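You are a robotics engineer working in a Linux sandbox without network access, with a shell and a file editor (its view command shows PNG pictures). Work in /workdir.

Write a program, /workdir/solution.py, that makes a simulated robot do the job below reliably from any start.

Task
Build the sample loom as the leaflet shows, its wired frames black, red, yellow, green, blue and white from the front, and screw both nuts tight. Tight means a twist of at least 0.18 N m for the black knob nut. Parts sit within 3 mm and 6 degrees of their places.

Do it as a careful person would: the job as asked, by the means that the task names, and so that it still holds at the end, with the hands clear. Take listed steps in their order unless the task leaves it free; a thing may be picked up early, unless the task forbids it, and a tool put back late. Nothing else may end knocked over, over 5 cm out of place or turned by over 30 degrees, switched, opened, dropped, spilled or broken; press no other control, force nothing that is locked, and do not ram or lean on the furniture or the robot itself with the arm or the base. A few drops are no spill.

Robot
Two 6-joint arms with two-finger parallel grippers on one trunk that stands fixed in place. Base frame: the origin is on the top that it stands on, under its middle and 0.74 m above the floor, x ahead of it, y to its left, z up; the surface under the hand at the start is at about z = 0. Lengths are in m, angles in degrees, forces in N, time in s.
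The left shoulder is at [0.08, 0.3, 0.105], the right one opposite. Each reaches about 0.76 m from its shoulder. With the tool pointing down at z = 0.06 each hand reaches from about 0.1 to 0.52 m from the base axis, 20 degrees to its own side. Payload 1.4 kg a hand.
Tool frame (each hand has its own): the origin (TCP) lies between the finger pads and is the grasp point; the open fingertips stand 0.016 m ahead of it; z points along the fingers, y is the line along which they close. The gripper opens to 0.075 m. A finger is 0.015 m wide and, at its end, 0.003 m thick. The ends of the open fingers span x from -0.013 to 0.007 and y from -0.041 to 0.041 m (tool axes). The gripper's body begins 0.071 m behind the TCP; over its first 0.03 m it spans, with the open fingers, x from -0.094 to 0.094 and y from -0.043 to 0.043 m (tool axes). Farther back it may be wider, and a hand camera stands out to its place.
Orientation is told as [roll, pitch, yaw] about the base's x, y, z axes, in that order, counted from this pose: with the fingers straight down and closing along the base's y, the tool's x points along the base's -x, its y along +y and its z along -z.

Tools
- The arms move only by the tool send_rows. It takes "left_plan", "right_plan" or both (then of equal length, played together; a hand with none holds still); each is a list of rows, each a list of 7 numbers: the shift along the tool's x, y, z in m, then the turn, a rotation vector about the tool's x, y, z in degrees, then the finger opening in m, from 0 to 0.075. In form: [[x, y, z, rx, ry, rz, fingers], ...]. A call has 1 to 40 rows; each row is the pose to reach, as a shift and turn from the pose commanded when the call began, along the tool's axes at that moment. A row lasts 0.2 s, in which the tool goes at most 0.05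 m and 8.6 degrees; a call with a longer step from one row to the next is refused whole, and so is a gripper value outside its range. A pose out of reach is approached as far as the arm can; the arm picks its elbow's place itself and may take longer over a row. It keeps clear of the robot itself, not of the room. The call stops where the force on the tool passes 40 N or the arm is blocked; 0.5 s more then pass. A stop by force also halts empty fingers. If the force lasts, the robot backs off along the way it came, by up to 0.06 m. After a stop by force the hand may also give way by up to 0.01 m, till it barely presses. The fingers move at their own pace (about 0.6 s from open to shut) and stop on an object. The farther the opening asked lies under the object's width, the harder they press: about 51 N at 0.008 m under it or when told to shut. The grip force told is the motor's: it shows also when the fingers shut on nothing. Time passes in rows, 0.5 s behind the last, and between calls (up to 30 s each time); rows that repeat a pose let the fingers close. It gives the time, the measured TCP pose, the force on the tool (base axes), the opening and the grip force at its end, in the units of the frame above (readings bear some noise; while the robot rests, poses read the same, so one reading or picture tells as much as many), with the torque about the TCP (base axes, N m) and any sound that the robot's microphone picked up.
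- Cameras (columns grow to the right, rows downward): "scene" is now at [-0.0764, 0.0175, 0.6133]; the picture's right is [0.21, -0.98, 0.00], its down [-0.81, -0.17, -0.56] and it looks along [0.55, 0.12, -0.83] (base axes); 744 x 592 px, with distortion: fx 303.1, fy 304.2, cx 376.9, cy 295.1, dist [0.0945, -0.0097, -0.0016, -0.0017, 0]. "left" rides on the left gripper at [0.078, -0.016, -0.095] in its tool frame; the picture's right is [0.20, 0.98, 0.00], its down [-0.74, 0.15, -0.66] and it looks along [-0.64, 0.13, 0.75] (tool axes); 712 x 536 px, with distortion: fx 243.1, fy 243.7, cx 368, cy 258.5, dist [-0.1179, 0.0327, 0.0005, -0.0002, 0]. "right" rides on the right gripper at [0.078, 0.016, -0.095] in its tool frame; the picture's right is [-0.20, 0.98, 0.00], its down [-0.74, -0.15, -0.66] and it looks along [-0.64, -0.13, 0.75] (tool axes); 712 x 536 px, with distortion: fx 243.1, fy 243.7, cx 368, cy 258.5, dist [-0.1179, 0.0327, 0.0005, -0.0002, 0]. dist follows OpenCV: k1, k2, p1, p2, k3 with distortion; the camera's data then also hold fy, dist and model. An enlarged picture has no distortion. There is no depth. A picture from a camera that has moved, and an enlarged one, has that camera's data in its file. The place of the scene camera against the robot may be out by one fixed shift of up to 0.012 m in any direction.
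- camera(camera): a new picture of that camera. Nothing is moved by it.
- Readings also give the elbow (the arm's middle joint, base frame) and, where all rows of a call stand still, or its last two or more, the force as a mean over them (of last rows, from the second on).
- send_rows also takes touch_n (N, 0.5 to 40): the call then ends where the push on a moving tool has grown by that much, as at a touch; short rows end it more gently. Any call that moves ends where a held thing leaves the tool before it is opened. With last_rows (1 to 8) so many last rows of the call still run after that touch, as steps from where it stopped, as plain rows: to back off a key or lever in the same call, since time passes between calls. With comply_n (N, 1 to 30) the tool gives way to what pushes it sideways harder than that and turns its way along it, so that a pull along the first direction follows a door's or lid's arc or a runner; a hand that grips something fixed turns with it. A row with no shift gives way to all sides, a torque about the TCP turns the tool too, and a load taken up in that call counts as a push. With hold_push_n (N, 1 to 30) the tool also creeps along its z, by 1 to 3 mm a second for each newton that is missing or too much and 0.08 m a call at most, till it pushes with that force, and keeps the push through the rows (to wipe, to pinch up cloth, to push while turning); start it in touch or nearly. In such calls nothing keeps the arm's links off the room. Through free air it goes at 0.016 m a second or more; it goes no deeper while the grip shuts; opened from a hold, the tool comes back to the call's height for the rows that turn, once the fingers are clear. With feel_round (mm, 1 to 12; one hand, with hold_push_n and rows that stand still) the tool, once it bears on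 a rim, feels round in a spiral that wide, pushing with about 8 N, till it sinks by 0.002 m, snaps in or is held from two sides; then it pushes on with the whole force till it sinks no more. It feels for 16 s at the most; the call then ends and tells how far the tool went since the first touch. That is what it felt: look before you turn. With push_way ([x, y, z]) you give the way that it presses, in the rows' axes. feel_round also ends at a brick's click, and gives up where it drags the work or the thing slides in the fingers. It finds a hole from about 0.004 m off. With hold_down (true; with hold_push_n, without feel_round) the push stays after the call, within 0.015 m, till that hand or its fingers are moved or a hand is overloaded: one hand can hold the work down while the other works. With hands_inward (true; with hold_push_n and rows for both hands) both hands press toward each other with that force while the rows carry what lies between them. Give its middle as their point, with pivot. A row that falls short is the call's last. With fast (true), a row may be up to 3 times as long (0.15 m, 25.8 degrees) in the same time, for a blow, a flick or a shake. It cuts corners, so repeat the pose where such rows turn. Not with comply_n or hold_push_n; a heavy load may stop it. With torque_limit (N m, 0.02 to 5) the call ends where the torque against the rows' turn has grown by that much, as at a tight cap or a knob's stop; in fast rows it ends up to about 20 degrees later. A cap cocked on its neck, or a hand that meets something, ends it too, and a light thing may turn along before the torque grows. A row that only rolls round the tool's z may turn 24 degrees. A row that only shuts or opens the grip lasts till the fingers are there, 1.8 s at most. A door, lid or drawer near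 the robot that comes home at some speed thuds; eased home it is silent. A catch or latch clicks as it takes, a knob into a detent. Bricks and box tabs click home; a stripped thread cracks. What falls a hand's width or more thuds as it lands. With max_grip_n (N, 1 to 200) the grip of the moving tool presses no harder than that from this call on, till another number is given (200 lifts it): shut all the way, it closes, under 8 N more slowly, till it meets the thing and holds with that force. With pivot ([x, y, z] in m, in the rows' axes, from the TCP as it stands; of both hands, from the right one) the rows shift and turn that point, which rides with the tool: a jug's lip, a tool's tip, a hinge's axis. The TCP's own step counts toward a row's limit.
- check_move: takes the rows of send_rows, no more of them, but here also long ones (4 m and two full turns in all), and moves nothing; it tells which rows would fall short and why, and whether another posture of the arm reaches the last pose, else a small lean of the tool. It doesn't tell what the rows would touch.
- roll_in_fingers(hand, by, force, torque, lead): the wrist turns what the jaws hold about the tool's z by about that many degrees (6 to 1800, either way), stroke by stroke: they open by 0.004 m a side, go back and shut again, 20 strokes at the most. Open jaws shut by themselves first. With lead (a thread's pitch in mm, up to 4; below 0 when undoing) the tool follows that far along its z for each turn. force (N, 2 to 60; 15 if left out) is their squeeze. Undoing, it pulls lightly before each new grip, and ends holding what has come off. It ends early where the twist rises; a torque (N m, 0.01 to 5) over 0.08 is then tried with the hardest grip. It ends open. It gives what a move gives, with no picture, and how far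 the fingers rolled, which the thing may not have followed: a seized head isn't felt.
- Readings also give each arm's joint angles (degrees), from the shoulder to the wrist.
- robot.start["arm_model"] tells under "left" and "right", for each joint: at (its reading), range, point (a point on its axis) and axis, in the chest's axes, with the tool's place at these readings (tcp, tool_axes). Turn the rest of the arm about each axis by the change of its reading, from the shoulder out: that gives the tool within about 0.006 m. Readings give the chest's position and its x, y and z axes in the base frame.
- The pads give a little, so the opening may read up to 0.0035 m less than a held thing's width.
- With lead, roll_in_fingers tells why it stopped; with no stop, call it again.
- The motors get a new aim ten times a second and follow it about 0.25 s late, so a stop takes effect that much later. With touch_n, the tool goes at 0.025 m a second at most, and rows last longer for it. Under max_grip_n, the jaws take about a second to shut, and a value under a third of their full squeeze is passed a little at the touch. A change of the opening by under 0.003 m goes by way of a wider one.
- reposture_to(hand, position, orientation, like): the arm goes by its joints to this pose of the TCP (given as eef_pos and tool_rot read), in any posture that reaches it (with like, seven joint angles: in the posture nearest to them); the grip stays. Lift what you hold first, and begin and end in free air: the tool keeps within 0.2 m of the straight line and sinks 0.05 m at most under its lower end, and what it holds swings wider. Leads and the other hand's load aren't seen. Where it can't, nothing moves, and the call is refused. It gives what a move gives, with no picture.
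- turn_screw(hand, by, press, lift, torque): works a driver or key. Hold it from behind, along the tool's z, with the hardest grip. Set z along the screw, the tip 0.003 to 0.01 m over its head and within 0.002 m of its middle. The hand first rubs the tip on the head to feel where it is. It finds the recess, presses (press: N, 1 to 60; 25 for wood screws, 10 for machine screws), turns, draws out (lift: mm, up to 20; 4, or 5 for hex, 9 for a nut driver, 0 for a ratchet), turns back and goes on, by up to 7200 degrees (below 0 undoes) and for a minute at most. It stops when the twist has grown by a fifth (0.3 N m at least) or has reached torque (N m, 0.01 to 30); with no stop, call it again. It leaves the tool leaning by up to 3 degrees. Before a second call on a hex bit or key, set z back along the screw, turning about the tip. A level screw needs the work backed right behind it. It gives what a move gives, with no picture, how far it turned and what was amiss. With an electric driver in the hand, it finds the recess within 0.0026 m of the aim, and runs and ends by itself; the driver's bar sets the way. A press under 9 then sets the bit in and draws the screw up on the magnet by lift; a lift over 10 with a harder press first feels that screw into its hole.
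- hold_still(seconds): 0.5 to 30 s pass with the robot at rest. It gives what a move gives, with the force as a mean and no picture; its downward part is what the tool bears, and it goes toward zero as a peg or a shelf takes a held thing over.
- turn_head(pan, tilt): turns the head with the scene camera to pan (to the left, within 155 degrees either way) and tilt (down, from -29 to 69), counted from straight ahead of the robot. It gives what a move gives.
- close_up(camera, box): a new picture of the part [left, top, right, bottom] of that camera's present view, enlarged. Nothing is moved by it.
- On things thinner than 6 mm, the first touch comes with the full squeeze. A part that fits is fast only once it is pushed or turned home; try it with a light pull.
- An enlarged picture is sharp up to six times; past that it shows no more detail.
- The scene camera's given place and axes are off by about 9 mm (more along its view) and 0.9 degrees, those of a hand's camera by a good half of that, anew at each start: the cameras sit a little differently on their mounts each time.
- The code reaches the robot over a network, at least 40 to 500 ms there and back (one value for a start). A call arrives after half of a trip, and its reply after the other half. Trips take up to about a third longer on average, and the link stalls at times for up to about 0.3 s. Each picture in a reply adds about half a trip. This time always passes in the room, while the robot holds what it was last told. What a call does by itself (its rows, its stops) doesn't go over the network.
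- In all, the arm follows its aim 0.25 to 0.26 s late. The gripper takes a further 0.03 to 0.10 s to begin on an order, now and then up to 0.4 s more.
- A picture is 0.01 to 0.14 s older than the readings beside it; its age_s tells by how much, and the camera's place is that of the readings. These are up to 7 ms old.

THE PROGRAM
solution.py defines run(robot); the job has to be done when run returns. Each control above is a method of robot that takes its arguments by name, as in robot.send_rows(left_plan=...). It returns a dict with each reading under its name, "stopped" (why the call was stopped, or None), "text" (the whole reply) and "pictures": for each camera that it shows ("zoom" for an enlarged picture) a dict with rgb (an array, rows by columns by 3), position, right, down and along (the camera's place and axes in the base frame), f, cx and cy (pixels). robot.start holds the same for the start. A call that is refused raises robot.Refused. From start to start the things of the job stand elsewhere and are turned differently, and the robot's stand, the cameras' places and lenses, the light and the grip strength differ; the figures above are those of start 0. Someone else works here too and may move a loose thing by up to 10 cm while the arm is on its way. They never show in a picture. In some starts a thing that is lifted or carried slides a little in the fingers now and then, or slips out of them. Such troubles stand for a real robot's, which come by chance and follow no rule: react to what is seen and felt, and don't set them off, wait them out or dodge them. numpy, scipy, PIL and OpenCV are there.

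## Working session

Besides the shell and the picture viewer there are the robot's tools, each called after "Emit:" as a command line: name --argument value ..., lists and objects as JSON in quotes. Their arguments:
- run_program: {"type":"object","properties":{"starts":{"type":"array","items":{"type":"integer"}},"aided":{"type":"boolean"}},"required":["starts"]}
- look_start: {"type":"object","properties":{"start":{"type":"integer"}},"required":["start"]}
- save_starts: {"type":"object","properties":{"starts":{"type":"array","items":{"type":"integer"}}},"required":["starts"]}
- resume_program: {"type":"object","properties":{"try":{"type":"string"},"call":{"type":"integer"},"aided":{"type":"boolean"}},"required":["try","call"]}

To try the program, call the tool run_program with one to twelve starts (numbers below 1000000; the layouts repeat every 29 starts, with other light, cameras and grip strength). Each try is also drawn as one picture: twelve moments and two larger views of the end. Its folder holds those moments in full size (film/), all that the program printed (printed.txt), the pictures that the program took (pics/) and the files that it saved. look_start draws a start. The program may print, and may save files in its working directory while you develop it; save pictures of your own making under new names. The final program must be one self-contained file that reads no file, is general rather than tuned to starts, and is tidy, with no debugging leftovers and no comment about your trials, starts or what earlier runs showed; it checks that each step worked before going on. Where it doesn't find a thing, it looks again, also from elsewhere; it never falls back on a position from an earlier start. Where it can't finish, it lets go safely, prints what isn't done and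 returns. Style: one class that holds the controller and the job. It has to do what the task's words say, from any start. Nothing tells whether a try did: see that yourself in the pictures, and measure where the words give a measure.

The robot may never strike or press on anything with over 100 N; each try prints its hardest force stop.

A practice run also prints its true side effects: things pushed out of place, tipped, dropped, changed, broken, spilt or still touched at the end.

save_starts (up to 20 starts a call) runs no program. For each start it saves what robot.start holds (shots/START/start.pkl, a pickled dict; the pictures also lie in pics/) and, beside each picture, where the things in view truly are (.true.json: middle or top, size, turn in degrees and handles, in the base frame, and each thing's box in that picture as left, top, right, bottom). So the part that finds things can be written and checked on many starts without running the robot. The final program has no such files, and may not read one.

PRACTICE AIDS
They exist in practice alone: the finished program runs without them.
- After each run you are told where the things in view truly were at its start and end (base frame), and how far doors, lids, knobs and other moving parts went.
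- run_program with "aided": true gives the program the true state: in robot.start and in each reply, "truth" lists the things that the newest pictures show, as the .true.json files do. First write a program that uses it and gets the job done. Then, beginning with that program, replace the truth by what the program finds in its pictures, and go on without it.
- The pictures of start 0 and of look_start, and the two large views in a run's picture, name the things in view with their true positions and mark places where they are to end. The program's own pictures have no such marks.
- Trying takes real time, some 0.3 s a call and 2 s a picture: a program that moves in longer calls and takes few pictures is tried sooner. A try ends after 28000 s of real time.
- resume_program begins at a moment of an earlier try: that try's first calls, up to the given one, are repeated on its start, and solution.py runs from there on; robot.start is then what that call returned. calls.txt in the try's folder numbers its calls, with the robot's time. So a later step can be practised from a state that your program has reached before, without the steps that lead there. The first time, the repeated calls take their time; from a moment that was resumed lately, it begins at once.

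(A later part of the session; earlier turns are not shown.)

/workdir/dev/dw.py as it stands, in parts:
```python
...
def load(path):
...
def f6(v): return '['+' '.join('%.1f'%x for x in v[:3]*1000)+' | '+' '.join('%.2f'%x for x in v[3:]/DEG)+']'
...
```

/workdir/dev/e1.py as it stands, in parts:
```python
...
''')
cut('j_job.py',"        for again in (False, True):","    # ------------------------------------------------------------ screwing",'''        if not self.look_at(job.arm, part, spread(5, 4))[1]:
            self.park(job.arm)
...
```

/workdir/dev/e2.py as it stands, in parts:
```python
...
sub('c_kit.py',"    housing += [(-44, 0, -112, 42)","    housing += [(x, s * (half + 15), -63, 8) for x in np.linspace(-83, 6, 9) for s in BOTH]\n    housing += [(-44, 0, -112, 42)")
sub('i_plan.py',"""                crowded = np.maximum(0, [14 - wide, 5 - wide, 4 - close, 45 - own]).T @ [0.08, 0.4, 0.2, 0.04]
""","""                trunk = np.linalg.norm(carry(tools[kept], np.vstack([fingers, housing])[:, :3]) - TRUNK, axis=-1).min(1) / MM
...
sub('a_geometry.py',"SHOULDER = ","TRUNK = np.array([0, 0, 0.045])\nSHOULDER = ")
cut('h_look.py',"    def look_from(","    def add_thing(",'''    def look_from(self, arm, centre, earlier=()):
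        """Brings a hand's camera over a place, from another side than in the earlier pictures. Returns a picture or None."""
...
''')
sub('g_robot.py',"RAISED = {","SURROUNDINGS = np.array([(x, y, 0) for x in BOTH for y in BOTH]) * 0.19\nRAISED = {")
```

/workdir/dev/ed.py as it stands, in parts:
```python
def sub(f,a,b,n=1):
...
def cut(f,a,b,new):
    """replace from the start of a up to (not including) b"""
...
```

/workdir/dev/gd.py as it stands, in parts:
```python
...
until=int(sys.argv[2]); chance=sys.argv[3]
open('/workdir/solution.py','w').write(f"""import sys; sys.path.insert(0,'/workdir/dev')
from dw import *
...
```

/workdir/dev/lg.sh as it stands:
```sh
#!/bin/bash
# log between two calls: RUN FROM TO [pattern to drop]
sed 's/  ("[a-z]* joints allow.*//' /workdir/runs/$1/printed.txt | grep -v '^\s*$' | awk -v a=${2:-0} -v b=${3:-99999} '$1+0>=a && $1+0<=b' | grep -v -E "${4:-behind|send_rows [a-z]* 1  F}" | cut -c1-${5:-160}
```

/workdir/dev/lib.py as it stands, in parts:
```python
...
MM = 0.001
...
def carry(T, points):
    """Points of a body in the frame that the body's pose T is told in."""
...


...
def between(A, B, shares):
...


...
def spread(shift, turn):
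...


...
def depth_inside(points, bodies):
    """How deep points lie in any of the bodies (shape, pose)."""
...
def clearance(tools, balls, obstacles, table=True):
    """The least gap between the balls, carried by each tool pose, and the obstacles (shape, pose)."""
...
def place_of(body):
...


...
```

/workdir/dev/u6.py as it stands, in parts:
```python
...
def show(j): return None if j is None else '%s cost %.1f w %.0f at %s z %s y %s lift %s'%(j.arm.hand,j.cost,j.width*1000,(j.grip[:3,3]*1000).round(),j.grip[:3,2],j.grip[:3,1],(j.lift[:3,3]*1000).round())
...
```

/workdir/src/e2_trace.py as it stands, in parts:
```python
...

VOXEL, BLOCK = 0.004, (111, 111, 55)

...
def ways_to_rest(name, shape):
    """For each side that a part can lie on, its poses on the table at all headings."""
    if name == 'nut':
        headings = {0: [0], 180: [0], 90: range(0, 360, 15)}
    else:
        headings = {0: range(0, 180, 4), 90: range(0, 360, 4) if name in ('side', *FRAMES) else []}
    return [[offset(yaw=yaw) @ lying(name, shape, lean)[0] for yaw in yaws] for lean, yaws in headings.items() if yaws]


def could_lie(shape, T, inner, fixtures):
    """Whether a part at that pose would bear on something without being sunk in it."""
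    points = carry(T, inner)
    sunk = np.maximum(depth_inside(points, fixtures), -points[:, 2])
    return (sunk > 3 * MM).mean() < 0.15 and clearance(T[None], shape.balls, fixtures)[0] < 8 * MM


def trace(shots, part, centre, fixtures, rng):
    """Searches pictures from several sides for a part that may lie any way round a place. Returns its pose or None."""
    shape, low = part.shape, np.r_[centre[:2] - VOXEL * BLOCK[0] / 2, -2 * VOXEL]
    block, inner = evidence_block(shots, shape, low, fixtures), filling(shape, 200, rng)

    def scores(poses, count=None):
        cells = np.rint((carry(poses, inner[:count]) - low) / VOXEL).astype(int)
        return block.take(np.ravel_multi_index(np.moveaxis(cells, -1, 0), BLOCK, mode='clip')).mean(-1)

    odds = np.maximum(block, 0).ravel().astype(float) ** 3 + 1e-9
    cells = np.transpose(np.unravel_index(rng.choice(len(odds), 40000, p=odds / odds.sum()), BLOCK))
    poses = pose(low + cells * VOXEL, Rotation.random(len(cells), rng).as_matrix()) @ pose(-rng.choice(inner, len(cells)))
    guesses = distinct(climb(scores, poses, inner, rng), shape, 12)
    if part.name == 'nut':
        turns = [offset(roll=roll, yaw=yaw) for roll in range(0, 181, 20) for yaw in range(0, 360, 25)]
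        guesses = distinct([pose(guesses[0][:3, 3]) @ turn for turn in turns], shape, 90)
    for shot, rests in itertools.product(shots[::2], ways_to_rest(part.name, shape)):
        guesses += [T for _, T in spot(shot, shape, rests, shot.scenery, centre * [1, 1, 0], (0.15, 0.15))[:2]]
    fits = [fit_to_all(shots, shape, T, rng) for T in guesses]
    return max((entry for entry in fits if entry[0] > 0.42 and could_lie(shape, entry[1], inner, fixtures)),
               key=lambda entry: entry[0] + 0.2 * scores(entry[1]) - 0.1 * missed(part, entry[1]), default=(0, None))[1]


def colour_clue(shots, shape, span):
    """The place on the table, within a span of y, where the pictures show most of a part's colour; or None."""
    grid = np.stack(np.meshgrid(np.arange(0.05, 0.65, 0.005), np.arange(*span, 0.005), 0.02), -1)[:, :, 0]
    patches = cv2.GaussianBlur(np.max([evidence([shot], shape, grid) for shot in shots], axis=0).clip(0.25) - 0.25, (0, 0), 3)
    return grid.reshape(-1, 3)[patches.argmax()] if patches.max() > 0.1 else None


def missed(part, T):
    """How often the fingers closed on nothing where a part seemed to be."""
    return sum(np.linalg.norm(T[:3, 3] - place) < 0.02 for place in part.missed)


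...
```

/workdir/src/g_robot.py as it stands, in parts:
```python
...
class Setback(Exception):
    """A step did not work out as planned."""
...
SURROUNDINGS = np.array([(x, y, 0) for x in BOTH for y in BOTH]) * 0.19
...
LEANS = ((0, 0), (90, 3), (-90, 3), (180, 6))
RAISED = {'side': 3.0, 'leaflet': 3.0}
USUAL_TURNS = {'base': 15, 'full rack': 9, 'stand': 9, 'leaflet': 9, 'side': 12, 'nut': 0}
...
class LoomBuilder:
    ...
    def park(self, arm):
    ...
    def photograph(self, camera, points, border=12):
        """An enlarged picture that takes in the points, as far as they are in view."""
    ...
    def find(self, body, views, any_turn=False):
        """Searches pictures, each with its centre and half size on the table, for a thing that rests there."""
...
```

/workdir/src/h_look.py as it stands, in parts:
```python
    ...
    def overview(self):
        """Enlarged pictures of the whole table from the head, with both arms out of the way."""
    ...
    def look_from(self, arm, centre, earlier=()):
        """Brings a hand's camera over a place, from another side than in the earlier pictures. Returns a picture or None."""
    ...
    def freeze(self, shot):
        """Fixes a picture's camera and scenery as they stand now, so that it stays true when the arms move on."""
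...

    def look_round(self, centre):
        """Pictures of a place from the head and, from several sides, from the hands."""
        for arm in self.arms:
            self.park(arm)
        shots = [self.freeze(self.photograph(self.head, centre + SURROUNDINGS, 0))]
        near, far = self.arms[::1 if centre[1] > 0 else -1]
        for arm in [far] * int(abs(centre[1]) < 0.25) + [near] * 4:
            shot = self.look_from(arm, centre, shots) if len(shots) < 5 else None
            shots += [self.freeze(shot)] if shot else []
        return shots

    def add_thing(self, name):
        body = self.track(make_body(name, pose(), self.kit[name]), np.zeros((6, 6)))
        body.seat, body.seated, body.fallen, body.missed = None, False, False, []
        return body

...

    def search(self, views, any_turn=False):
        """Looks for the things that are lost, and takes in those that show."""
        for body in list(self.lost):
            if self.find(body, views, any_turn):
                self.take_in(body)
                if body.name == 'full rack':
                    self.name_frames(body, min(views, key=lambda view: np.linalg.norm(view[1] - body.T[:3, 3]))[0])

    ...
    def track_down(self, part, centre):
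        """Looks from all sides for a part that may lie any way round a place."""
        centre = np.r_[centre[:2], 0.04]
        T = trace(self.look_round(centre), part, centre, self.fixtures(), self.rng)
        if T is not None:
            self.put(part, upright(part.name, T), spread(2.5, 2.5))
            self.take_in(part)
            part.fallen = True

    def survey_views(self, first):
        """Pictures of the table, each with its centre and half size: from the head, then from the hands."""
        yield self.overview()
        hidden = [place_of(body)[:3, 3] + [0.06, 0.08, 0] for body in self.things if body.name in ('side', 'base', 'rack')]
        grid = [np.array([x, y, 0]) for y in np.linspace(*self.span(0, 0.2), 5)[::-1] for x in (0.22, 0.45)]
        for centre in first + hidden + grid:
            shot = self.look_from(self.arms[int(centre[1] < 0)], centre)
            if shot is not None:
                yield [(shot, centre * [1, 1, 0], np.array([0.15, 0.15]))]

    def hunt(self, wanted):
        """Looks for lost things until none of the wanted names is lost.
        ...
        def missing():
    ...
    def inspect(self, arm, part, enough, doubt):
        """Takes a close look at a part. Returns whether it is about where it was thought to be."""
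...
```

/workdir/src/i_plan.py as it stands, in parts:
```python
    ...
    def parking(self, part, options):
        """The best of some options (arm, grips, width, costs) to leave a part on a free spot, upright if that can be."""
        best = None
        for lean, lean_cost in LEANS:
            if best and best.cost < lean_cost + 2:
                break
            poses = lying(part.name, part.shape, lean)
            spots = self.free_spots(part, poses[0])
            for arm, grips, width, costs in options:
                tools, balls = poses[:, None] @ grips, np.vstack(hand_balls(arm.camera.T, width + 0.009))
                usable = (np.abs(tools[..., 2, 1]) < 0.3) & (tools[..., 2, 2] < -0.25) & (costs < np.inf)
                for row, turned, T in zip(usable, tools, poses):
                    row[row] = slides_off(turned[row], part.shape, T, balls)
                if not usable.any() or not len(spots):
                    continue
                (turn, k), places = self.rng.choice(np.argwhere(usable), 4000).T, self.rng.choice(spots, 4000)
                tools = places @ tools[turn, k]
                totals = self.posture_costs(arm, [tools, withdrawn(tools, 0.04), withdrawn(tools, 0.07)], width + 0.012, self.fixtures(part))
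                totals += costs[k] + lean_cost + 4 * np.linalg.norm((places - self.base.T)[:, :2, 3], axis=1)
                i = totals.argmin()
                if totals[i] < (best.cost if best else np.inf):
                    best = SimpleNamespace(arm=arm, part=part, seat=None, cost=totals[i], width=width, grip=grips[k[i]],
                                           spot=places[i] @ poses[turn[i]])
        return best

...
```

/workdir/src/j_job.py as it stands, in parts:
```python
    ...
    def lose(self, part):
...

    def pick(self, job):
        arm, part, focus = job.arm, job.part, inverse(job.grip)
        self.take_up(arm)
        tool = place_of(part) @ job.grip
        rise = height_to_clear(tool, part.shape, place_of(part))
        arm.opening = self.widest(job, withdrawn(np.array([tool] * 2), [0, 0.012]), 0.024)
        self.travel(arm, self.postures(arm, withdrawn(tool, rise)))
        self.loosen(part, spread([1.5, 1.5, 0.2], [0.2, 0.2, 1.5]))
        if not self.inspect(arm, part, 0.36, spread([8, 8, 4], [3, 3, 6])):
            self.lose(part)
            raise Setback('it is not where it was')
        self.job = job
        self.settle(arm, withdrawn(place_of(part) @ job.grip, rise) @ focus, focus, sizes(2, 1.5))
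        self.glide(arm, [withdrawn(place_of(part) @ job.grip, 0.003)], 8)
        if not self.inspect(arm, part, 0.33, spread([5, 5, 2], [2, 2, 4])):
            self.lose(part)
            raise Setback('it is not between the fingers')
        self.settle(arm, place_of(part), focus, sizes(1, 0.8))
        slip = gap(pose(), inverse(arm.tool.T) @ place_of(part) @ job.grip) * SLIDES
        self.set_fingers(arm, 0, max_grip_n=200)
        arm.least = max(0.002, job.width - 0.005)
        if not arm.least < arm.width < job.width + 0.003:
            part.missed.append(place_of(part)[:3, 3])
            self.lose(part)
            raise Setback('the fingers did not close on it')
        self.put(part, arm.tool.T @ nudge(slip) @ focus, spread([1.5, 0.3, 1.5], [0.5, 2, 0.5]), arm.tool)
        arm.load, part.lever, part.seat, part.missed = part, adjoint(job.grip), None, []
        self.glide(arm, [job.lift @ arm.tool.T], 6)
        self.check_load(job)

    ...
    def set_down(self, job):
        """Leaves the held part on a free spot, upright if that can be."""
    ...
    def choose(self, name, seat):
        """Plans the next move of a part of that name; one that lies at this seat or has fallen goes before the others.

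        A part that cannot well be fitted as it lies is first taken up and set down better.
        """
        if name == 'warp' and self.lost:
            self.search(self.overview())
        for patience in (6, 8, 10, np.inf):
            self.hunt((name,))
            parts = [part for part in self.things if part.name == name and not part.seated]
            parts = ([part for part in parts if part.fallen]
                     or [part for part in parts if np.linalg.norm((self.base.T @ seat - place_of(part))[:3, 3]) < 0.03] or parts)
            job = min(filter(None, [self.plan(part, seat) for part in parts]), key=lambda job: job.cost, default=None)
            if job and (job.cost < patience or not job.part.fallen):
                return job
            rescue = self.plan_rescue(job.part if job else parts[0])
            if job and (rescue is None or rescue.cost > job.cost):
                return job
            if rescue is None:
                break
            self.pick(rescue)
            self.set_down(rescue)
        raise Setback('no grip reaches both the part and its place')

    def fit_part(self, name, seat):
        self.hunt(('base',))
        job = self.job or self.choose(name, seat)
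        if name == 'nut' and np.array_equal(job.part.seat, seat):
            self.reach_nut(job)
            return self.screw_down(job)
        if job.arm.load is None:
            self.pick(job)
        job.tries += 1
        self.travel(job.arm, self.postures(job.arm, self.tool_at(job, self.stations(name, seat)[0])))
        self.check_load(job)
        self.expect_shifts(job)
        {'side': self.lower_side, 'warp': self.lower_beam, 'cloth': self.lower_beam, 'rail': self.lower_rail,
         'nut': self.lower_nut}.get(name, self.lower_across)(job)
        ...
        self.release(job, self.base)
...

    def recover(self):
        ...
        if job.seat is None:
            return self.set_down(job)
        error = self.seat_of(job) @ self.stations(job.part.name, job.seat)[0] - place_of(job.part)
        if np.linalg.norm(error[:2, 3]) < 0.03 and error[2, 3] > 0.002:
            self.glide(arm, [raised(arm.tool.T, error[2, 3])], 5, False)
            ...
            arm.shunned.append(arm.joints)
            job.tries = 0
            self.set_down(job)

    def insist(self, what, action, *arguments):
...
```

```bash
cd /workdir/dev; cat > /tmp/e.py <<'E'
import sys; sys.path.insert(0,'/workdir/dev')
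from ed import *
cut('e2_trace.py','def could_lie','def trace(','')
cut('e2_trace.py','    fits = [fit_to_all(shots, shape, T, rng) for T in guesses]','def colour_clue','''    best, most = None, -np.inf
    for support, T in (fit_to_all(shots, shape, guess, rng) for guess in guesses):
        sunk = np.maximum(depth_inside(carry(T, inner), fixtures), -carry(T, inner)[:, 2]) > 3 * MM
        afloat = clearance(T[None], shape.balls, fixtures)[0] > 8 * MM
        score = support + 0.2 * scores(T) - 0.1 * (missed(part, T) + afloat)
        if support > 0.42 and sunk.mean() < 0.15 and score > most:
            best, most = T, score
    return best


''')
sub('e2_trace.py','"""How often the fingers closed on nothing where a part seemed to be."""','"""How often a part could not be taken where it seemed to be."""')
sub('h_look.py','''        """Looks for the things that are lost, and takes in those that show."""
        for body in list(self.lost):
            if self.find(body, views, any_turn):
''','''        """Looks for the things that are lost, and takes in those that show; of a doubtful one it only notes the place."""
        for body in list(self.lost):
            if self.find(body, views, any_turn) and not body.fallen and not missed(body, body.T):
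''')
sub('j_job.py','''        if not self.inspect(arm, part, 0.36, spread([8, 8, 4], [3, 3, 6])):
            self.lose(part)
''','''        if not self.inspect(arm, part, 0.44 if part.name == 'nut' else 0.36, spread([8, 8, 4], [3, 3, 6])):
            self.miss(part)
''')
sub('j_job.py','''            self.lose(part)
            raise Setback('it is not between the fingers')''','''            self.miss(part)
            raise Setback('it is not between the fingers')''')
sub('j_job.py','''            part.missed.append(place_of(part)[:3, 3])
            self.lose(part)
''','''            self.miss(part)
''')
sub('j_job.py','''    def pick(self, job):''','''    def miss(self, part):
        self.lose(part)
        part.missed.append(part.T[:3, 3])

    def pick(self, job):''')
sub('j_job.py','''        if name == 'warp' and self.lost:
            self.search(self.overview())
        for patience in (6, 8, 10, np.inf):''','''        for patience in (6, 6, 8, 10, 12, np.inf):''')
sub('j_job.py','''            if rescue is None:
                break
''','''            if rescue is None:
                self.miss(parts[0])
                break
''')
sub('j_job.py','''        self.hunt(('base',))
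        job = self.job or''','''        if self.job is None and self.lost and name in HIDERS:
            self.search(self.overview())
        self.hunt(('base',))
        job = self.job or''')
sub('j_job.py','''            job.tries = 0
            self.set_down(job)
''','''            self.set_down(job)
            self.lose(job.part)
''')
sub('g_robot.py',"RAISED = ","HIDERS = ('side', 'warp')\nRAISED = ")
sub('i_plan.py','''                totals += costs[k] + lean_cost + 4 * np.linalg.norm((places - self.base.T)[:, :2, 3], axis=1)
''','''                ways_home = np.linalg.norm((places - self.base.T)[:, :2, 3], axis=1)
                totals += costs[k] + lean_cost + 4 * (self.rng.permutation(ways_home) if lean else ways_home)
''')
E
python3 /tmp/e.py && python3 build.py; cat gd.py go.py; grep -n "def hunt" -A36 ../src/h_look.py | tail -28
```

```text
"""stub with practice drops: gd.py STATE|- UNTIL CHANCE"""
import sys
res=sys.argv[1] if sys.argv[1]!='-' else None
until=int(sys.argv[2]); chance=sys.argv[3]
open('/workdir/solution.py','w').write(f"""import sys; sys.path.insert(0,'/workdir/dev')
from dw import *
def run(robot):
    b,k=begin(robot,{('/workdir/runs/'+res) if res else None!r}); b.__class__=Dropper; b.drop=None; k0=k
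    try:
        if k is None: b.insist('rise',b.first_move); b.insist('survey',b.survey); k=0
        for i in range(k,{until}):
            rng=np.random.default_rng([start_number(),i]); u=rng.random()
            if rng.random()<({chance}) and i!=k0: b.drop=-rng.uniform(0.7,1) if u<0.12 else 1.0 if u>0.82 else rng.uniform(0.1,1)
            b.insist(STEPS[i][0],b.fit_part,*STEPS[i])
        b.mark('end',{until})
        if {until}==15: b.insist('leave',b.leave)
    except Exception as e:
        b.mark('fail',k); print(traceback.format_exc()[-700:])
    print('\\n'*40+' '*3000)
""")
if res:
    sys.path.insert(0,'/workdir/dev'); from dw import *
    print('call',load('/workdir/runs/'+res)[1]['n'])
import sys
res=sys.argv[1] if len(sys.argv)>1 and sys.argv[1]!='-' else None
until=int(sys.argv[2]) if len(sys.argv)>2 else 15
open('/workdir/solution.py','w').write(f"""import sys; sys.path.insert(0,'/workdir/dev')
from dw import *
def run(robot):
    b,k=begin(robot,{('/workdir/runs/'+res) if res else None!r})
    try:
        if k is None: b.insist('rise',b.first_move); b.insist('survey',b.survey); k=0
        for i in range(k,{until}):
            b.insist(STEPS[i][0],b.fit_part,*STEPS[i])
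        b.mark('end',{until})
        if {until}==15: b.insist('leave',b.leave)
    except Exception as e:
        b.mark('fail',k); print(traceback.format_exc()[-700:])
    print('\\n'*40+' '*3000)
""")
if res:
    sys.path.insert(0,'/workdir/dev'); from dw import *
    print('call',load('/workdir/runs/'+res)[1]['n'])
116-        def visit(part, centre):
117-            if among(part, self.lost) and all(np.linalg.norm((centre - place)[:2]) > 0.08 for place in visited):
118-                visited.append(centre)
119-                self.track_down(part, centre)
120-
121-        visited = []
122-        for part in missing():
123-            if part.fallen:
124-                visit(part, part.T[:3, 3])
125-        if not missing():
126-            return
127-        for views in self.survey_views([body.T[:3, 3] for body in missing() if body.T[:3, 3].any()]):
128-            self.search(views)
129-            if missing():
130-                self.search(views, True)
131-            parts = [body for body in missing() if body.name in dict(STEPS)]
132-            shots = [self.freeze(shot) for shot, *_ in views] if parts else []
133-            for part in parts:
134-                for centre in (part.T[:3, 3], colour_clue(shots, part.shape, self.span(0.06, 0.3))):
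135-                    if centre is not None and centre.any():
136-                        visit(part, centre)
137-            if not missing():
138-                return
139-        raise Missing('not found: ' + ', '.join(body.name for body in missing()))
140-
141-    def survey(self):
142-        """Finds the kit, then shows the base to each hand, which tells how that arm's readings are off."""
143-        self.hunt(('base', 'full rack', 'side'))
```

```bash
cd /workdir/dev; cat > u17.py <<'E'
from dw import *
np.set_printoptions(precision=1,suppress=True,linewidth=200)
for f in sorted(glob.glob('/workdir/runs/02[3-8]*/state_s0_1.pkl')):
    b,e=load(f); s=[t for t in b.things if t.name=='side']; st=[t for t in b.things if t.name=='stand']
    M=between(s[0].T,s[1].T,[0.5])[0]
    print(f.split('/')[-2],[x.name for x in b.lost],f6(gap(s[0].T,s[1].T)),f6(gap(M,st[0].T)) if st else '')
E
python3 u17.py | cut -c1-150
```

```text
023_start5 ['stand'] [-0.2 51.9 -0.1 | -0.02 0.01 -0.01] 
023_start59 ['nut', 'stand'] [4.5 105.1 -0.0 | -0.02 0.02 3.40] 
023_start60 ['stand'] [-21.7 77.0 -4.5 | -0.05 0.08 2.44] 
023_start61 ['stand'] [-0.4 52.4 -0.3 | 0.05 -0.06 0.05] 
023_start62 [] [-0.2 51.9 0.2 | -0.01 0.00 0.01] [-260.2 147.1 -4.6 | -0.05 -0.02 -90.34]
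023_start7 ['stand'] [-0.3 51.8 0.2 | -0.02 0.02 0.03] 
023_start71 ['stand'] [-22.6 78.0 -4.6 | 0.00 0.06 3.23] 
023_start82 ['bar', 'stand'] [-15.2 75.3 -2.4 | -0.04 0.09 0.78] 
024_start102 ['stand'] [8.7 73.5 -4.8 | -0.05 0.05 -0.28] 
024_start103 [] [89.9 48.7 5.1 | 0.04 -0.07 4.39] [43.8 47.4 -2.7 | -0.15 0.02 2.74]
024_start104 ['stand'] [-0.2 51.9 0.0 | -0.01 0.02 0.04] 
024_start93 ['stand'] [-0.1 52.0 -0.0 | 0.01 0.01 0.02] 
024_start95 ['stand'] [21.9 78.4 4.7 | 0.04 -0.04 0.33] 
024_start96 ['stand'] [-0.2 51.8 -0.0 | -0.07 0.04 -0.01] 
024_start97 ['stand'] [-22.0 75.9 -4.4 | -0.02 0.08 1.41] 
024_start98 ['stand'] [-14.9 74.7 -5.0 | -0.04 0.02 -0.04] 
024_start99 ['stand'] [27.7 77.7 -5.9 | -0.02 0.06 1.75] 
026_start136 ['stand'] [0.0 52.0 -0.1 | -0.00 -0.03 -0.01] 
026_start137 ['stand'] [6.2 79.5 -4.1 | -0.02 0.05 -2.15] 
026_start138 [] [48.4 -121.9 0.8 | -0.02 -0.01 1.54] [-17.4 8.2 -0.1 | -0.07 -0.09 -0.39]
026_start139 ['stand'] [9.0 82.1 4.2 | 0.03 -0.11 0.31] 
026_start140 ['bar', 'nut', 'stand'] [-15.5 75.3 -2.2 | -0.02 0.04 0.53] 
026_start141 ['stand'] [13.4 83.6 -5.4 | -0.05 0.05 -0.93] 
026_start142 ['stand'] [-0.2 51.9 0.0 | -0.04 -0.02 0.07] 
026_start143 ['stand'] [0.1 51.9 -0.3 | -0.07 -0.00 0.02] 
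028_start18 [] [-28.3 130.6 -0.8 | 0.01 0.03 2.15] [-33.9 10.5 -0.2 | 0.01 -0.09 0.24]
028_start20 ['stand'] [-0.5 51.7 0.5 | -0.02 -0.03 0.03] 
028_start21 ['nut'] [6.2 79.4 -4.5 | -0.12 0.07 -2.27] [-4.1 -13.0 -2.8 | -0.06 -0.04 1.46]
028_start23 ['stand'] [8.4 81.9 4.6 | 0.04 -0.03 0.38] 
```

```bash
cd /workdir; ls shots | tr '\n' ' '; python3 - <<'E'
import json,glob
for s in (2,13,21,18,1,23,20):
    fs=glob.glob(f'/workdir/shots/{s}/**/*scene*.true.json',recursive=True)
    if not fs: continue
    t=json.load(open(fs[0])); t=t if isinstance(t,list) else t.get('things',t)
    print(s,[(x['name'],x.get('middle') or x.get('top'),x.get('turn') or x.get('turn_deg')) for x in t if 'side' in x['name'] or 'stand' in x['name']])
E
dev/lg.sh 028_start21 0 30 'behind|send_rows|reposture' 140 | head -40
```

```text
0 1 10 11 12 13 14 15 16 17 18 19 2 20 21 22 23 24 25 26 27 28 3 4 5 6 7 8 9 2 [('loom side frame', None, None), ('loom side frame', None, None)]
13 [('loom side frame', None, None), ('loom side frame', None, None)]
21 [('loom side frame', None, None), ('loom side frame', None, None)]
18 [('loom side frame', None, None), ('loom side frame', None, None)]
1 [('loom side frame', None, None), ('loom side frame', None, None)]
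23 [('loom side frame', None, None), ('loom side frame', None, None)]
20 [('loom side frame', None, None), ('loom side frame', None, None)]
   0    0.0   see left finger+finger OK score 0.57 sup 0.59 n 252  [-6.7 -4.2 4.1 | -0.13 -0.44 -0.51] cpu 0.2
   0    0.0   see right finger+finger OK score 0.51 sup 0.52 n 249  [0.2 0.2 5.5 | 0.12 0.20 0.33] cpu 0.1
   9   19.8   find base True [363.98  66.39  -0.  ] -0.5
   9   19.8   find leaflet True [529.09 179.97   1.67] -0.2
   9   19.8   find full rack True [ 429.34 -146.81    0.03] -0.3
   9   19.8   find side True [347.16 418.63   4.34] -0.4
   9   19.8   find side True [353.94 498.3    0.17] -2.6
   9   19.8   find warp True [ 237.2  -156.07   16.  ] -3.2
   9   19.8   find cloth True [126.28 -18.92  16.  ] -30.6
   9   19.8   find rail True [274.22 246.88   5.97] -87.0
   9   19.8   find bar True [288.72 372.97   7.99] 82.6
   9   19.8   find bar True [280.75 308.88   7.99] 80.6
   9   19.8   find nut True [443.33 268.9    8.01] -0.0
   9   19.8   find nut False  
   9   19.8   find stand True [346.05 446.24  -0.02] -0.0
  13   46.2   see right base OK score 0.66 sup 0.66 n 1092  [10.1 11.0 3.9 | 1.07 -0.13 1.56] cpu 0.6
  20   70.1   see left base OK score 0.73 sup 0.73 n 1106  [0.6 8.0 -1.9 | 1.90 0.86 -1.63] cpu 0.6
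  20   70.1 MARK s0_1
  20   70.1 PICK side left cost 1.0  grip [ -4.5    0.   107.91] [ 0.5   0.   -0.87] [0. 1. 0.] w 12 lift [ 0.  0. 30.]
  23   78.0   see left side OK score 0.57 sup 0.57 n 317  [-1.1 -0.3 0.3 | 0.31 0.28 0.11] cpu 0.4
  23   78.0   settled [1.6 0.7 0.4 | -0.12 -0.31 -0.15]
  25   80.7   see left side OK score 0.57 sup 0.58 n 361  [-0.4 -0.0 -0.0 | 0.22 0.18 -0.00] cpu 0.1
side: it slipped out of the fingers
side: not found: side
side: not found: side
side: not found: side
Traceback (most recent call last):
  File "solution.py", line 10, in run
    b.insist(STEPS[i][0],b.fit_part,*STEPS[i])
    ~~~~~~~~^^^^^^^^^^^^^^^^^^^^^^^^^^^^^^^^^^
  File "/workdir/dev/lib.py", line 2254, in insist
    raise Setback(what)
lib.Setback: side
```

```bash
cd /workdir; python3 - <<'E'
import json,glob
t=json.load(open(glob.glob('/workdir/shots/2/**/*scene*.true.json',recursive=True)[0])); print(str(t)[:600])
for s in (21,2,13,1,23):
    t=json.load(open(glob.glob(f'/workdir/shots/{s}/**/*scene*.true.json',recursive=True)[0])); t=t if isinstance(t,list) else t.get('things',t)
    print(s,[{k:v for k,v in x.items() if k not in('name','box','size','handles')} for x in t if 'side' in x['name']])
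E
ls runs/028_start21/pics | head -8
```

```text
{'time_s': 0.0, 'things': [{'name': 'loom base', 'centre': [0.389, 0.135, 0.078], 'size': [0.23, 0.274, 0.155], 'yaw': -93.0, 'tilt': 0, 'foot_top_z': [0.0, 0.155], 'box': [326, 190, 478, 334]}, {'name': 'loom side frame', 'centre': [0.335, 0.551, 0.058], 'size': [0.012, 0.248, 0.115], 'yaw': -88.0, 'tilt': 0, 'foot_top_z': [0.0, 0.115], 'box': [167, 201, 202, 275]}, {'name': 'loom side frame', 'centre': [0.355, 0.472, 0.064], 'size': [0.012, 0.248, 0.115], 'yaw': -90.0, 'tilt': 0, 'foot_top_z': [0.006, 0.121], 'box': [254, 171, 283, 234]}, {'name': 'red heddle shaft', 'centre': [0.458, -0.092
21 [{'centre': [0.363, 0.503, 0.058], 'yaw': -92.0, 'tilt': 0, 'foot_top_z': [0.0, 0.115]}, {'centre': [0.355, 0.422, 0.064], 'yaw': -90.0, 'tilt': 0, 'foot_top_z': [0.006, 0.121]}]
2 [{'centre': [0.335, 0.551, 0.058], 'yaw': -88.0, 'tilt': 0, 'foot_top_z': [0.0, 0.115]}, {'centre': [0.355, 0.472, 0.064], 'yaw': -90.0, 'tilt': 0, 'foot_top_z': [0.006, 0.121]}]
13 [{'centre': [0.334, 0.551, 0.058], 'yaw': -87.0, 'tilt': 0, 'foot_top_z': [0.0, 0.115]}, {'centre': [0.355, 0.472, 0.064], 'yaw': -90.0, 'tilt': 0, 'foot_top_z': [0.006, 0.121]}]
1 [{'centre': [0.367, 0.652, 0.058], 'yaw': -88.0, 'tilt': 0, 'foot_top_z': [0.0, 0.115]}, {'centre': [0.36, 0.547, 0.058], 'yaw': -92.0, 'tilt': 0, 'foot_top_z': [0.0, 0.115]}]
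23 [{'centre': [0.355, 0.374, 0.064], 'yaw': -90.0, 'tilt': 0, 'foot_top_z': [0.006, 0.121]}, {'centre': [0.347, 0.293, 0.058], 'yaw': -90.0, 'tilt': 0, 'foot_top_z': [0.0, 0.115]}]
000_left.json
000_left.png
000_right.json
000_right.png
000_scene.json
000_scene.png
009_zoom.json
009_zoom.png
```

```bash
cd /workdir/dev; cat > u17.py <<'E'
from dw import *
np.set_printoptions(precision=1,suppress=True,linewidth=200)
out=[]
for d in sorted(glob.glob('/workdir/runs/02[3-8]*')):
    fs=sorted(glob.glob(d+'/state_s3_*.pkl'))
    if not fs: continue
    b,e=load(fs[0]); s=int(d.split('start')[1]); st=[t for t in b.things if t.name=='stand']
    out.append('%s L%d %s %s'%(d.split('/')[-1],s%29,[x.name for x in b.lost],(st[0].T[:2,3]*1000).round() if st else ''))
print('; '.join(out))
E
python3 u17.py
```

```text
023_start5 L5 [] [341. 598.]; 023_start59 L1 [] [354. 600.]; 023_start60 L2 [] [364. 488.]; 023_start61 L3 [] [354. 292.]; 023_start62 L4 [] [ 87. 642.]; 023_start7 L7 [] [360. 396.]; 023_start71 L13 ['stand'] ; 023_start82 L24 ['bar'] [353. 700.]; 024_start102 L15 [] [347. 445.]; 024_start103 L16 [] [358. 396.]; 024_start104 L17 ['stand'] ; 024_start93 L6 ['stand'] ; 024_start95 L8 [] [353. 499.]; 024_start96 L9 [] [351. 397.]; 024_start98 L11 [] [339. 360.]; 024_start99 L12 [] [374. 492.]; 028_start18 L18 [] [361. 398.]; 028_start23 L23 [] [357. 349.]
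```

```bash
cd /workdir/dev; cat > /tmp/e.py <<'E'
import sys; sys.path.insert(0,'/workdir/dev')
from ed import *
sub('g_robot.py',"HIDERS = ('side', 'warp')\n","")
sub('j_job.py','''        if self.job is None and self.lost and name in HIDERS:
            self.search(self.overview())
        self.hunt(('base',))
''','''        self.hunt(('base',))
        if name == 'warp' and self.job is None and (hidden := [body for body in self.lost if not body.fallen]):
            self.search(hidden, self.overview())
''')
sub('h_look.py','''    def search(self, views, any_turn=False):
        """Looks for the things that are lost, and takes in those that show; of a doubtful one it only notes the place."""
        for body in list(self.lost):
''','''    def search(self, bodies, views, any_turn=False):
        """Looks for lost things, and takes in those that show; of a doubtful one it only notes the place."""
        for body in bodies:
''')
sub('h_look.py','''            self.search(views)
            if missing():
                self.search(views, True)
''','''            self.search(list(self.lost), views)
            self.search(missing(), views, True)
''')
cut('h_look.py','    def look_round','    def add_thing','''    def look_round(self, part, centre):
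        """Pictures of the place where a part is sought, from the head and, from several sides, from the hands."""
        for arm in self.arms:
            self.park(arm)
        shots = [self.freeze(self.photograph(self.head, centre + SURROUNDINGS, 0))]
        near, far = self.arms[::1 if centre[1] > 0 else -1]
        for arm in [far] * int(abs(centre[1]) < 0.25) + [near] * 4:
            if len(shots) < 5 and (shot := self.look_from(arm, centre, shots)):
                self.search([body for body in self.lost if body.name != part.name], [(shot, centre * [1, 1, 0], NEARBY)])
                shots.append(self.freeze(shot))
        return shots

''')
sub('h_look.py','self.look_round(centre)','self.look_round(part, centre)')
sub('h_look.py','np.array([0.15, 0.15]))]','NEARBY)]')
sub('e2_trace.py','(0.15, 0.15))[:2]]','NEARBY)[:2]]')
sub('e2_trace.py','VOXEL, BLOCK =','NEARBY = np.array([0.15, 0.15])\nVOXEL, BLOCK =')
sub('e2_trace.py',"    if name == 'nut':\n        headings","    if name == 'nut':\n        headings")
E
python3 /tmp/e.py && python3 build.py; grep -n "search(" ../src/*.py; python3 gd.py - 15 0.2
```

```text
../src/d_vision.py:211:    def search():
../src/d_vision.py:240:    outcome = search()
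../src/h_look.py:56:                self.search([body for body in self.lost if body.name != part.name], [(shot, centre * [1, 1, 0], NEARBY)])
../src/h_look.py:74:    def search(self, bodies, views, any_turn=False):
../src/h_look.py:129:            self.search(list(self.lost), views)
../src/h_look.py:130:            self.search(missing(), views, True)
../src/j_job.py:334:            self.search(hidden, self.overview())
```

Emit:
run_program --starts '[49,50,54,55,56,57]'

```text
start 49: the program ran to its end; ended at 1535 s after 744 calls; force stops 0; side effects: none; picture: runs/029_start49/film.png
truly, at the start (base frame, m): loom base middle [0.365, 0.044, 0.078], turned -91.0 degrees; loom side frame middle [0.355, 0.424, 0.064], turned -90.0 degrees; loom side frame middle [0.355, 0.372, 0.064], turned -90.0 degrees; red heddle shaft middle [0.457, -0.192, 0.047], turned -90.0 degrees; yellow heddle shaft middle [0.352, -0.192, 0.047], turned -90.0 degrees; green heddle shaft middle [0.492, -0.192, 0.047], turned -90.0 degrees; blue heddle shaft middle [0.422, -0.192, 0.047], turned -90.0 degrees; black reed middle [0.527, -0.192, 0.047], turned -90.0 degrees; white raddle middle [0.387, -0.192, 0.047], turned -90.0 degrees; purple warp beam middle [0.293, -0.2, 0.016], turned -96.0 degrees; bare cloth beam middle [0.099, -0.124, 0.016], turned -2.0 degrees; cross bar middle [0.125, 0.07, 0.008], turned 60.0 degrees; cross bar middle [0.326, 0.328, 0.008], turned 3.0 degrees; top rail middle [0.249, 0.201, 0.006], turned -2.0 degrees; black knob nut middle [0.304, 0.276, 0.008], turned 123.0 degrees; black knob nut middle [0.442, 0.267, 0.008], turned -107.0 degrees
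truly, at the end (base frame, m): loom base middle [0.408, 0.183, 0.078], turned -84.0 degrees; loom side frame middle [0.409, 0.271, 0.084], turned -82.0 degrees; loom side frame middle [0.428, 0.099, 0.084], turned -82.0 degrees; red heddle shaft middle [0.392, 0.172, 0.083], turned -81.0 degrees; yellow heddle shaft middle [0.408, 0.179, 0.082], turned -81.0 degrees; green heddle shaft middle [0.423, 0.176, 0.083], turned -80.0 degrees; blue heddle shaft middle [0.438, 0.178, 0.083], turned -79.0 degrees; black reed middle [0.294, 0.315, 0.023], turned 34.0 degrees; white raddle middle [0.456, 0.181, 0.083], turned -79.0 degrees; purple warp beam middle [0.497, 0.2, 0.046], turned -84.0 degrees; bare cloth beam middle [0.335, 0.181, 0.046], turned -86.0 degrees; cross bar middle [0.307, 0.175, 0.053], turned 95.0 degrees; cross bar middle [0.527, 0.2, 0.046], turned -86.0 degrees; top rail middle [0.256, 0.304, 0.006], turned 6.0 degrees; black knob nut middle [0.296, 0.342, 0.008], turned 113.0 degrees; black knob nut middle [0.444, 0.341, 0.008], turned -97.0 degrees

start 50: the program ran to its end; ended at 2652 s after 1106 calls; force stops 0; side effects: none; picture: runs/029_start50/film.png
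truly, at the start (base frame, m): loom base middle [0.374, 0.071, 0.078], turned -90.0 degrees; loom side frame middle [0.363, 0.503, 0.058], turned -92.0 degrees; loom side frame middle [0.355, 0.422, 0.064], turned -90.0 degrees; red heddle shaft middle [0.457, -0.142, 0.047], turned -90.0 degrees; yellow heddle shaft middle [0.352, -0.142, 0.047], turned -90.0 degrees; green heddle shaft middle [0.492, -0.142, 0.047], turned -90.0 degrees; blue heddle shaft middle [0.422, -0.142, 0.047], turned -90.0 degrees; black reed middle [0.527, -0.142, 0.047], turned -90.0 degrees; white raddle middle [0.387, -0.142, 0.047], turned -90.0 degrees; purple warp beam middle [0.248, -0.152, 0.016], turned -93.0 degrees; bare cloth beam middle [0.137, -0.016, 0.016], turned 60.0 degrees; cross bar middle [0.29, 0.312, 0.008], turned -9.0 degrees; cross bar middle [0.298, 0.376, 0.008], turned -7.0 degrees; top rail middle [0.284, 0.25, 0.006], turned 3.0 degrees; black knob nut middle [0.453, 0.274, 0.008], turned -112.0 degrees; black knob nut middle [0.461, 0.326, 0.008], turned -93.0 degrees
truly, at the end (base frame, m): loom base middle [0.374, 0.071, 0.078], turned -90.0 degrees; loom side frame middle [0.375, 0.143, 0.074], turned 90.0 degrees; loom side frame middle [0.374, 0.001, 0.074], turned -90.0 degrees; red heddle shaft middle [0.351, 0.071, 0.087], turned -90.0 degrees; yellow heddle shaft middle [0.366, 0.071, 0.087], turned -90.0 degrees; green heddle shaft middle [0.482, -0.492, 0.005], turned -82.0 degrees; blue heddle shaft middle [0.399, 0.071, 0.087], turned 90.0 degrees; black reed middle [0.382, 0.071, 0.087], turned -90.0 degrees; white raddle middle [0.417, 0.071, 0.087], turned -90.0 degrees; purple warp beam middle [0.455, 0.072, 0.051], turned -90.0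 degrees; bare cloth beam middle [0.295, 0.072, 0.051], turned 90.0 degrees; cross bar middle [0.264, 0.072, 0.068], turned -90.0 degrees; cross bar middle [0.486, 0.072, 0.068], turned -90.0 degrees; top rail middle [0.284, 0.25, 0.006], turned 3.0 degrees; black knob nut middle [0.438, 0.3, 0.008], turned -168.0 degrees; black knob nut middle [0.47, 0.338, 0.008], turned -37.0 degrees

start 54: the program ran to its end; ended at 2307 s after 1285 calls; force stops 0; side effects: none; picture: runs/029_start54/film.png
truly, at the start (base frame, m): loom base middle [0.361, 0.053, 0.078], turned -91.0 degrees; loom side frame middle [0.369, 0.456, 0.058], turned -91.0 degrees; loom side frame middle [0.355, 0.372, 0.064], turned -90.0 degrees; red heddle shaft middle [0.457, -0.192, 0.047], turned -90.0 degrees; yellow heddle shaft middle [0.352, -0.192, 0.047], turned -90.0 degrees; green heddle shaft middle [0.492, -0.192, 0.047], turned -90.0 degrees; blue heddle shaft middle [0.422, -0.192, 0.047], turned -90.0 degrees; black reed middle [0.527, -0.192, 0.047], turned -90.0 degrees; white raddle middle [0.387, -0.192, 0.047], turned -90.0 degrees; purple warp beam middle [0.276, -0.177, 0.016], turned -97.0 degrees; bare cloth beam middle [0.181, -0.189, 0.016], turned 68.0 degrees; cross bar middle [0.247, 0.278, 0.008], turned 5.0 degrees; cross bar middle [0.144, 0.023, 0.008], turned 70.0 degrees; top rail middle [0.34, 0.207, 0.006], turned 0.0 degrees; black knob nut middle [0.408, 0.29, 0.008], turned -114.0 degrees; black knob nut middle [0.499, 0.273, 0.008], turned 157.0 degrees
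truly, at the end (base frame, m): loom base middle [0.361, 0.053, 0.078], turned -91.0 degrees; loom side frame middle [0.363, 0.124, 0.074], turned 89.0 degrees; loom side frame middle [0.361, -0.019, 0.074], turned -91.0 degrees; red heddle shaft middle [0.338, 0.052, 0.087], turned -91.0 degrees; yellow heddle shaft middle [0.354, 0.052, 0.087], turned -91.0 degrees; green heddle shaft middle [0.37, 0.053, 0.087], turned 89.0 degrees; blue heddle shaft middle [0.386, 0.052, 0.087], turned 89.0 degrees; black reed middle [0.32, 0.054, 0.087], turned -91.0 degrees; white raddle middle [0.404, 0.051, 0.087], turned -91.0 degrees; bare cloth beam middle [0.282, 0.055, 0.051], turned 89.0 degrees; cross bar middle [0.251, 0.055, 0.068], turned -91.0 degrees; cross bar middle [0.473, 0.051, 0.068], turned 89.0 degrees; top rail middle [0.361, 0.053, 0.137], turned -91.0 degrees; black knob nut middle [0.363, 0.154, 0.151], turned -109.0 degrees; black knob nut middle [0.36, -0.048, 0.151], turned 126.0 degrees

start 55: the program ran to its end; ended at 3604 s after 1716 calls; force stops 1, the hardest at 40 N; side effects: none; picture: runs/029_start55/film.png
truly, at the start (base frame, m): loom base middle [0.38, 0.046, 0.078], turned -88.0 degrees; loom side frame middle [0.355, 0.424, 0.064], turned -90.0 degrees; loom side frame middle [0.355, 0.372, 0.064], turned -90.0 degrees; red heddle shaft middle [0.457, -0.192, 0.047], turned -90.0 degrees; yellow heddle shaft middle [0.352, -0.192, 0.047], turned -90.0 degrees; green heddle shaft middle [0.492, -0.192, 0.047], turned -90.0 degrees; blue heddle shaft middle [0.422, -0.192, 0.047], turned -90.0 degrees; black reed middle [0.527, -0.192, 0.047], turned -90.0 degrees; white raddle middle [0.387, -0.192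, 0.047], turned -90.0 degrees; purple warp beam middle [0.273, -0.196, 0.016], turned -85.0 degrees; bare cloth beam middle [0.106, -0.107, 0.016], turned -7.0 degrees; cross bar middle [0.2, 0.27, 0.008], turned 175.0 degrees; cross bar middle [0.303, 0.329, 0.008], turned -2.0 degrees; top rail middle [0.356, 0.214, 0.006], turned 180.0 degrees; black knob nut middle [0.428, 0.303, 0.008], turned -71.0 degrees; black knob nut middle [0.495, 0.282, 0.008], turned -104.0 degrees
truly, at the end (base frame, m): loom base middle [0.381, 0.045, 0.078], turned -88.0 degrees; loom side frame middle [0.378, 0.116, 0.074], turned -88.0 degrees; loom side frame middle [0.384, -0.027, 0.074], turned -88.0 degrees; red heddle shaft middle [0.357, 0.043, 0.087], turned -88.0 degrees; yellow heddle shaft middle [0.373, 0.044, 0.087], turned -88.0 degrees; green heddle shaft middle [0.389, 0.044, 0.087], turned -88.0 degrees; blue heddle shaft middle [0.405, 0.046, 0.087], turned -88.0 degrees; black reed middle [0.339, 0.043, 0.087], turned -88.0 degrees; white raddle middle [0.423, 0.046, 0.087], turned 92.0 degrees; bare cloth beam middle [0.302, 0.042, 0.051], turned 92.0 degrees; cross bar middle [0.27, 0.04, 0.068], turned 92.0 degrees; cross bar middle [0.492, 0.049, 0.068], turned -88.0 degrees; top rail middle [0.381, 0.044, 0.137], turned 92.0 degrees; black knob nut middle [0.384, -0.056, 0.151], turned 13.0 degrees; black knob nut middle [0.377, 0.146, 0.151], turned -136.0 degrees

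start 56: the program ran to its end; ended at 2061 s after 952 calls; force stops 0; side effects: none; picture: runs/029_start56/film.png
truly, at the start (base frame, m): loom base middle [0.387, 0.051, 0.078], turned -92.0 degrees; loom side frame middle [0.355, 0.424, 0.064], turned -90.0 degrees; loom side frame middle [0.355, 0.372, 0.064], turned -90.0 degrees; red heddle shaft middle [0.457, -0.192, 0.047], turned -90.0 degrees; yellow heddle shaft middle [0.352, -0.192, 0.047], turned -90.0 degrees; green heddle shaft middle [0.492, -0.192, 0.047], turned -90.0 degrees; blue heddle shaft middle [0.422, -0.192, 0.047], turned -90.0 degrees; black reed middle [0.527, -0.192, 0.047], turned -90.0 degrees; white raddle middle [0.387, -0.192, 0.047], turned -90.0 degrees; purple warp beam middle [0.118, -0.075, 0.016], turned -85.0 degrees; bare cloth beam middle [0.246, -0.328, 0.016], turned -91.0 degrees; cross bar middle [0.305, 0.266, 0.008], turned 0.0 degrees; cross bar middle [0.395, 0.329, 0.008], turned 2.0 degrees; top rail middle [0.321, 0.218, 0.006], turned 0.0 degrees; black knob nut middle [0.483, 0.206, 0.008], turned -70.0 degrees; black knob nut middle [0.511, 0.279, 0.008], turned -22.0 degrees
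truly, at the end (base frame, m): loom base middle [0.387, 0.051, 0.078], turned -92.0 degrees; loom side frame middle [0.39, 0.122, 0.074], turned -92.0 degrees; loom side frame middle [0.385, -0.02, 0.074], turned -92.0 degrees; red heddle shaft middle [0.364, 0.051, 0.087], turned -92.0 degrees; yellow heddle shaft middle [0.38, 0.052, 0.087], turned -92.0 degrees; green heddle shaft middle [0.395, 0.05, 0.087], turned -92.0 degrees; blue heddle shaft middle [0.412, 0.05, 0.087], turned -92.0 degrees; black reed middle [0.346, 0.054, 0.087], turned -92.0 degrees; white raddle middle [0.43, 0.049, 0.087], turned -92.0 degrees; bare cloth beam middle [0.308, 0.054, 0.051], turned 88.0 degrees; cross bar middle [0.277, 0.055, 0.068], turned -92.0 degrees; cross bar middle [0.499, 0.047, 0.068], turned -92.0 degrees; top rail middle [0.387, 0.051, 0.137], turned -92.0 degrees; black knob nut middle [0.415, 0.005, 0.116], turned 24.0 degrees; black knob nut middle [0.511, 0.279, 0.008], turned -22.0 degrees; red merino t-shirt middle [0.364, -0.607, 0.023], its own corners (two of the hem, then the upper outer ends) [[0.275, -0.627, 0.002], [0.345, -0.686, 0.015], [0.419, -0.695, 0.011], [0.329, -0.506, 0.001]], the middle of its top edge [0.471, -0.64, 0.014], 24% lying open

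start 57: the program ran to its end; ended at 1723 s after 968 calls; force stops 0; side effects: none; picture: runs/029_start57/film.png
truly, at the start (base frame, m): loom base middle [0.351, 0.151, 0.078], turned -89.0 degrees; loom side frame middle [0.355, 0.524, 0.064], turned -90.0 degrees; loom side frame middle [0.355, 0.472, 0.064], turned -90.0 degrees; red heddle shaft middle [0.457, -0.092, 0.047], turned -90.0 degrees; yellow heddle shaft middle [0.352, -0.092, 0.047], turned -90.0 degrees; green heddle shaft middle [0.492, -0.092, 0.047], turned -90.0 degrees; blue heddle shaft middle [0.422, -0.092, 0.047], turned -90.0 degrees; black reed middle [0.527, -0.092, 0.047], turned -90.0 degrees; white raddle middle [0.387, -0.092, 0.047], turned -90.0 degrees; purple warp beam middle [0.242, -0.171, 0.016], turned 98.0 degrees; bare cloth beam middle [0.126, -0.062, 0.016], turned -105.0 degrees; cross bar middle [0.266, 0.391, 0.008], turned 177.0 degrees; cross bar middle [0.4, 0.432, 0.008], turned 179.0 degrees; top rail middle [0.313, 0.305, 0.006], turned 1.0 degrees; black knob nut middle [0.471, 0.323, 0.008], turned -107.0 degrees; black knob nut middle [0.471, 0.384, 0.008], turned -98.0 degrees
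truly, at the end (base frame, m): loom base middle [0.352, 0.15, 0.078], turned -89.0 degrees; loom side frame middle [0.351, 0.222, 0.074], turned -89.0 degrees; loom side frame middle [0.353, 0.079, 0.074], turned -89.0 degrees; red heddle shaft middle [0.328, 0.151, 0.087], turned -89.0 degrees; yellow heddle shaft middle [0.344, 0.151, 0.087], turned -89.0 degrees; green heddle shaft middle [0.36, 0.151, 0.087], turned -89.0 degrees; blue heddle shaft middle [0.376, 0.151, 0.087], turned -89.0 degrees; black reed middle [0.31, 0.151, 0.087], turned -89.0 degrees; white raddle middle [0.394, 0.152, 0.087], turned -89.0 degrees; bare cloth beam middle [0.272, 0.149, 0.051], turned -89.0 degrees; cross bar middle [0.241, 0.149, 0.068], turned 91.0 degrees; cross bar middle [0.463, 0.152, 0.068], turned 91.0 degrees; top rail middle [0.352, 0.15, 0.137], turned -89.0 degrees; black knob nut middle [0.35, 0.251, 0.151], turned -94.0 degrees; black knob nut middle [0.353, 0.049, 0.151], turned -111.0 degrees
```

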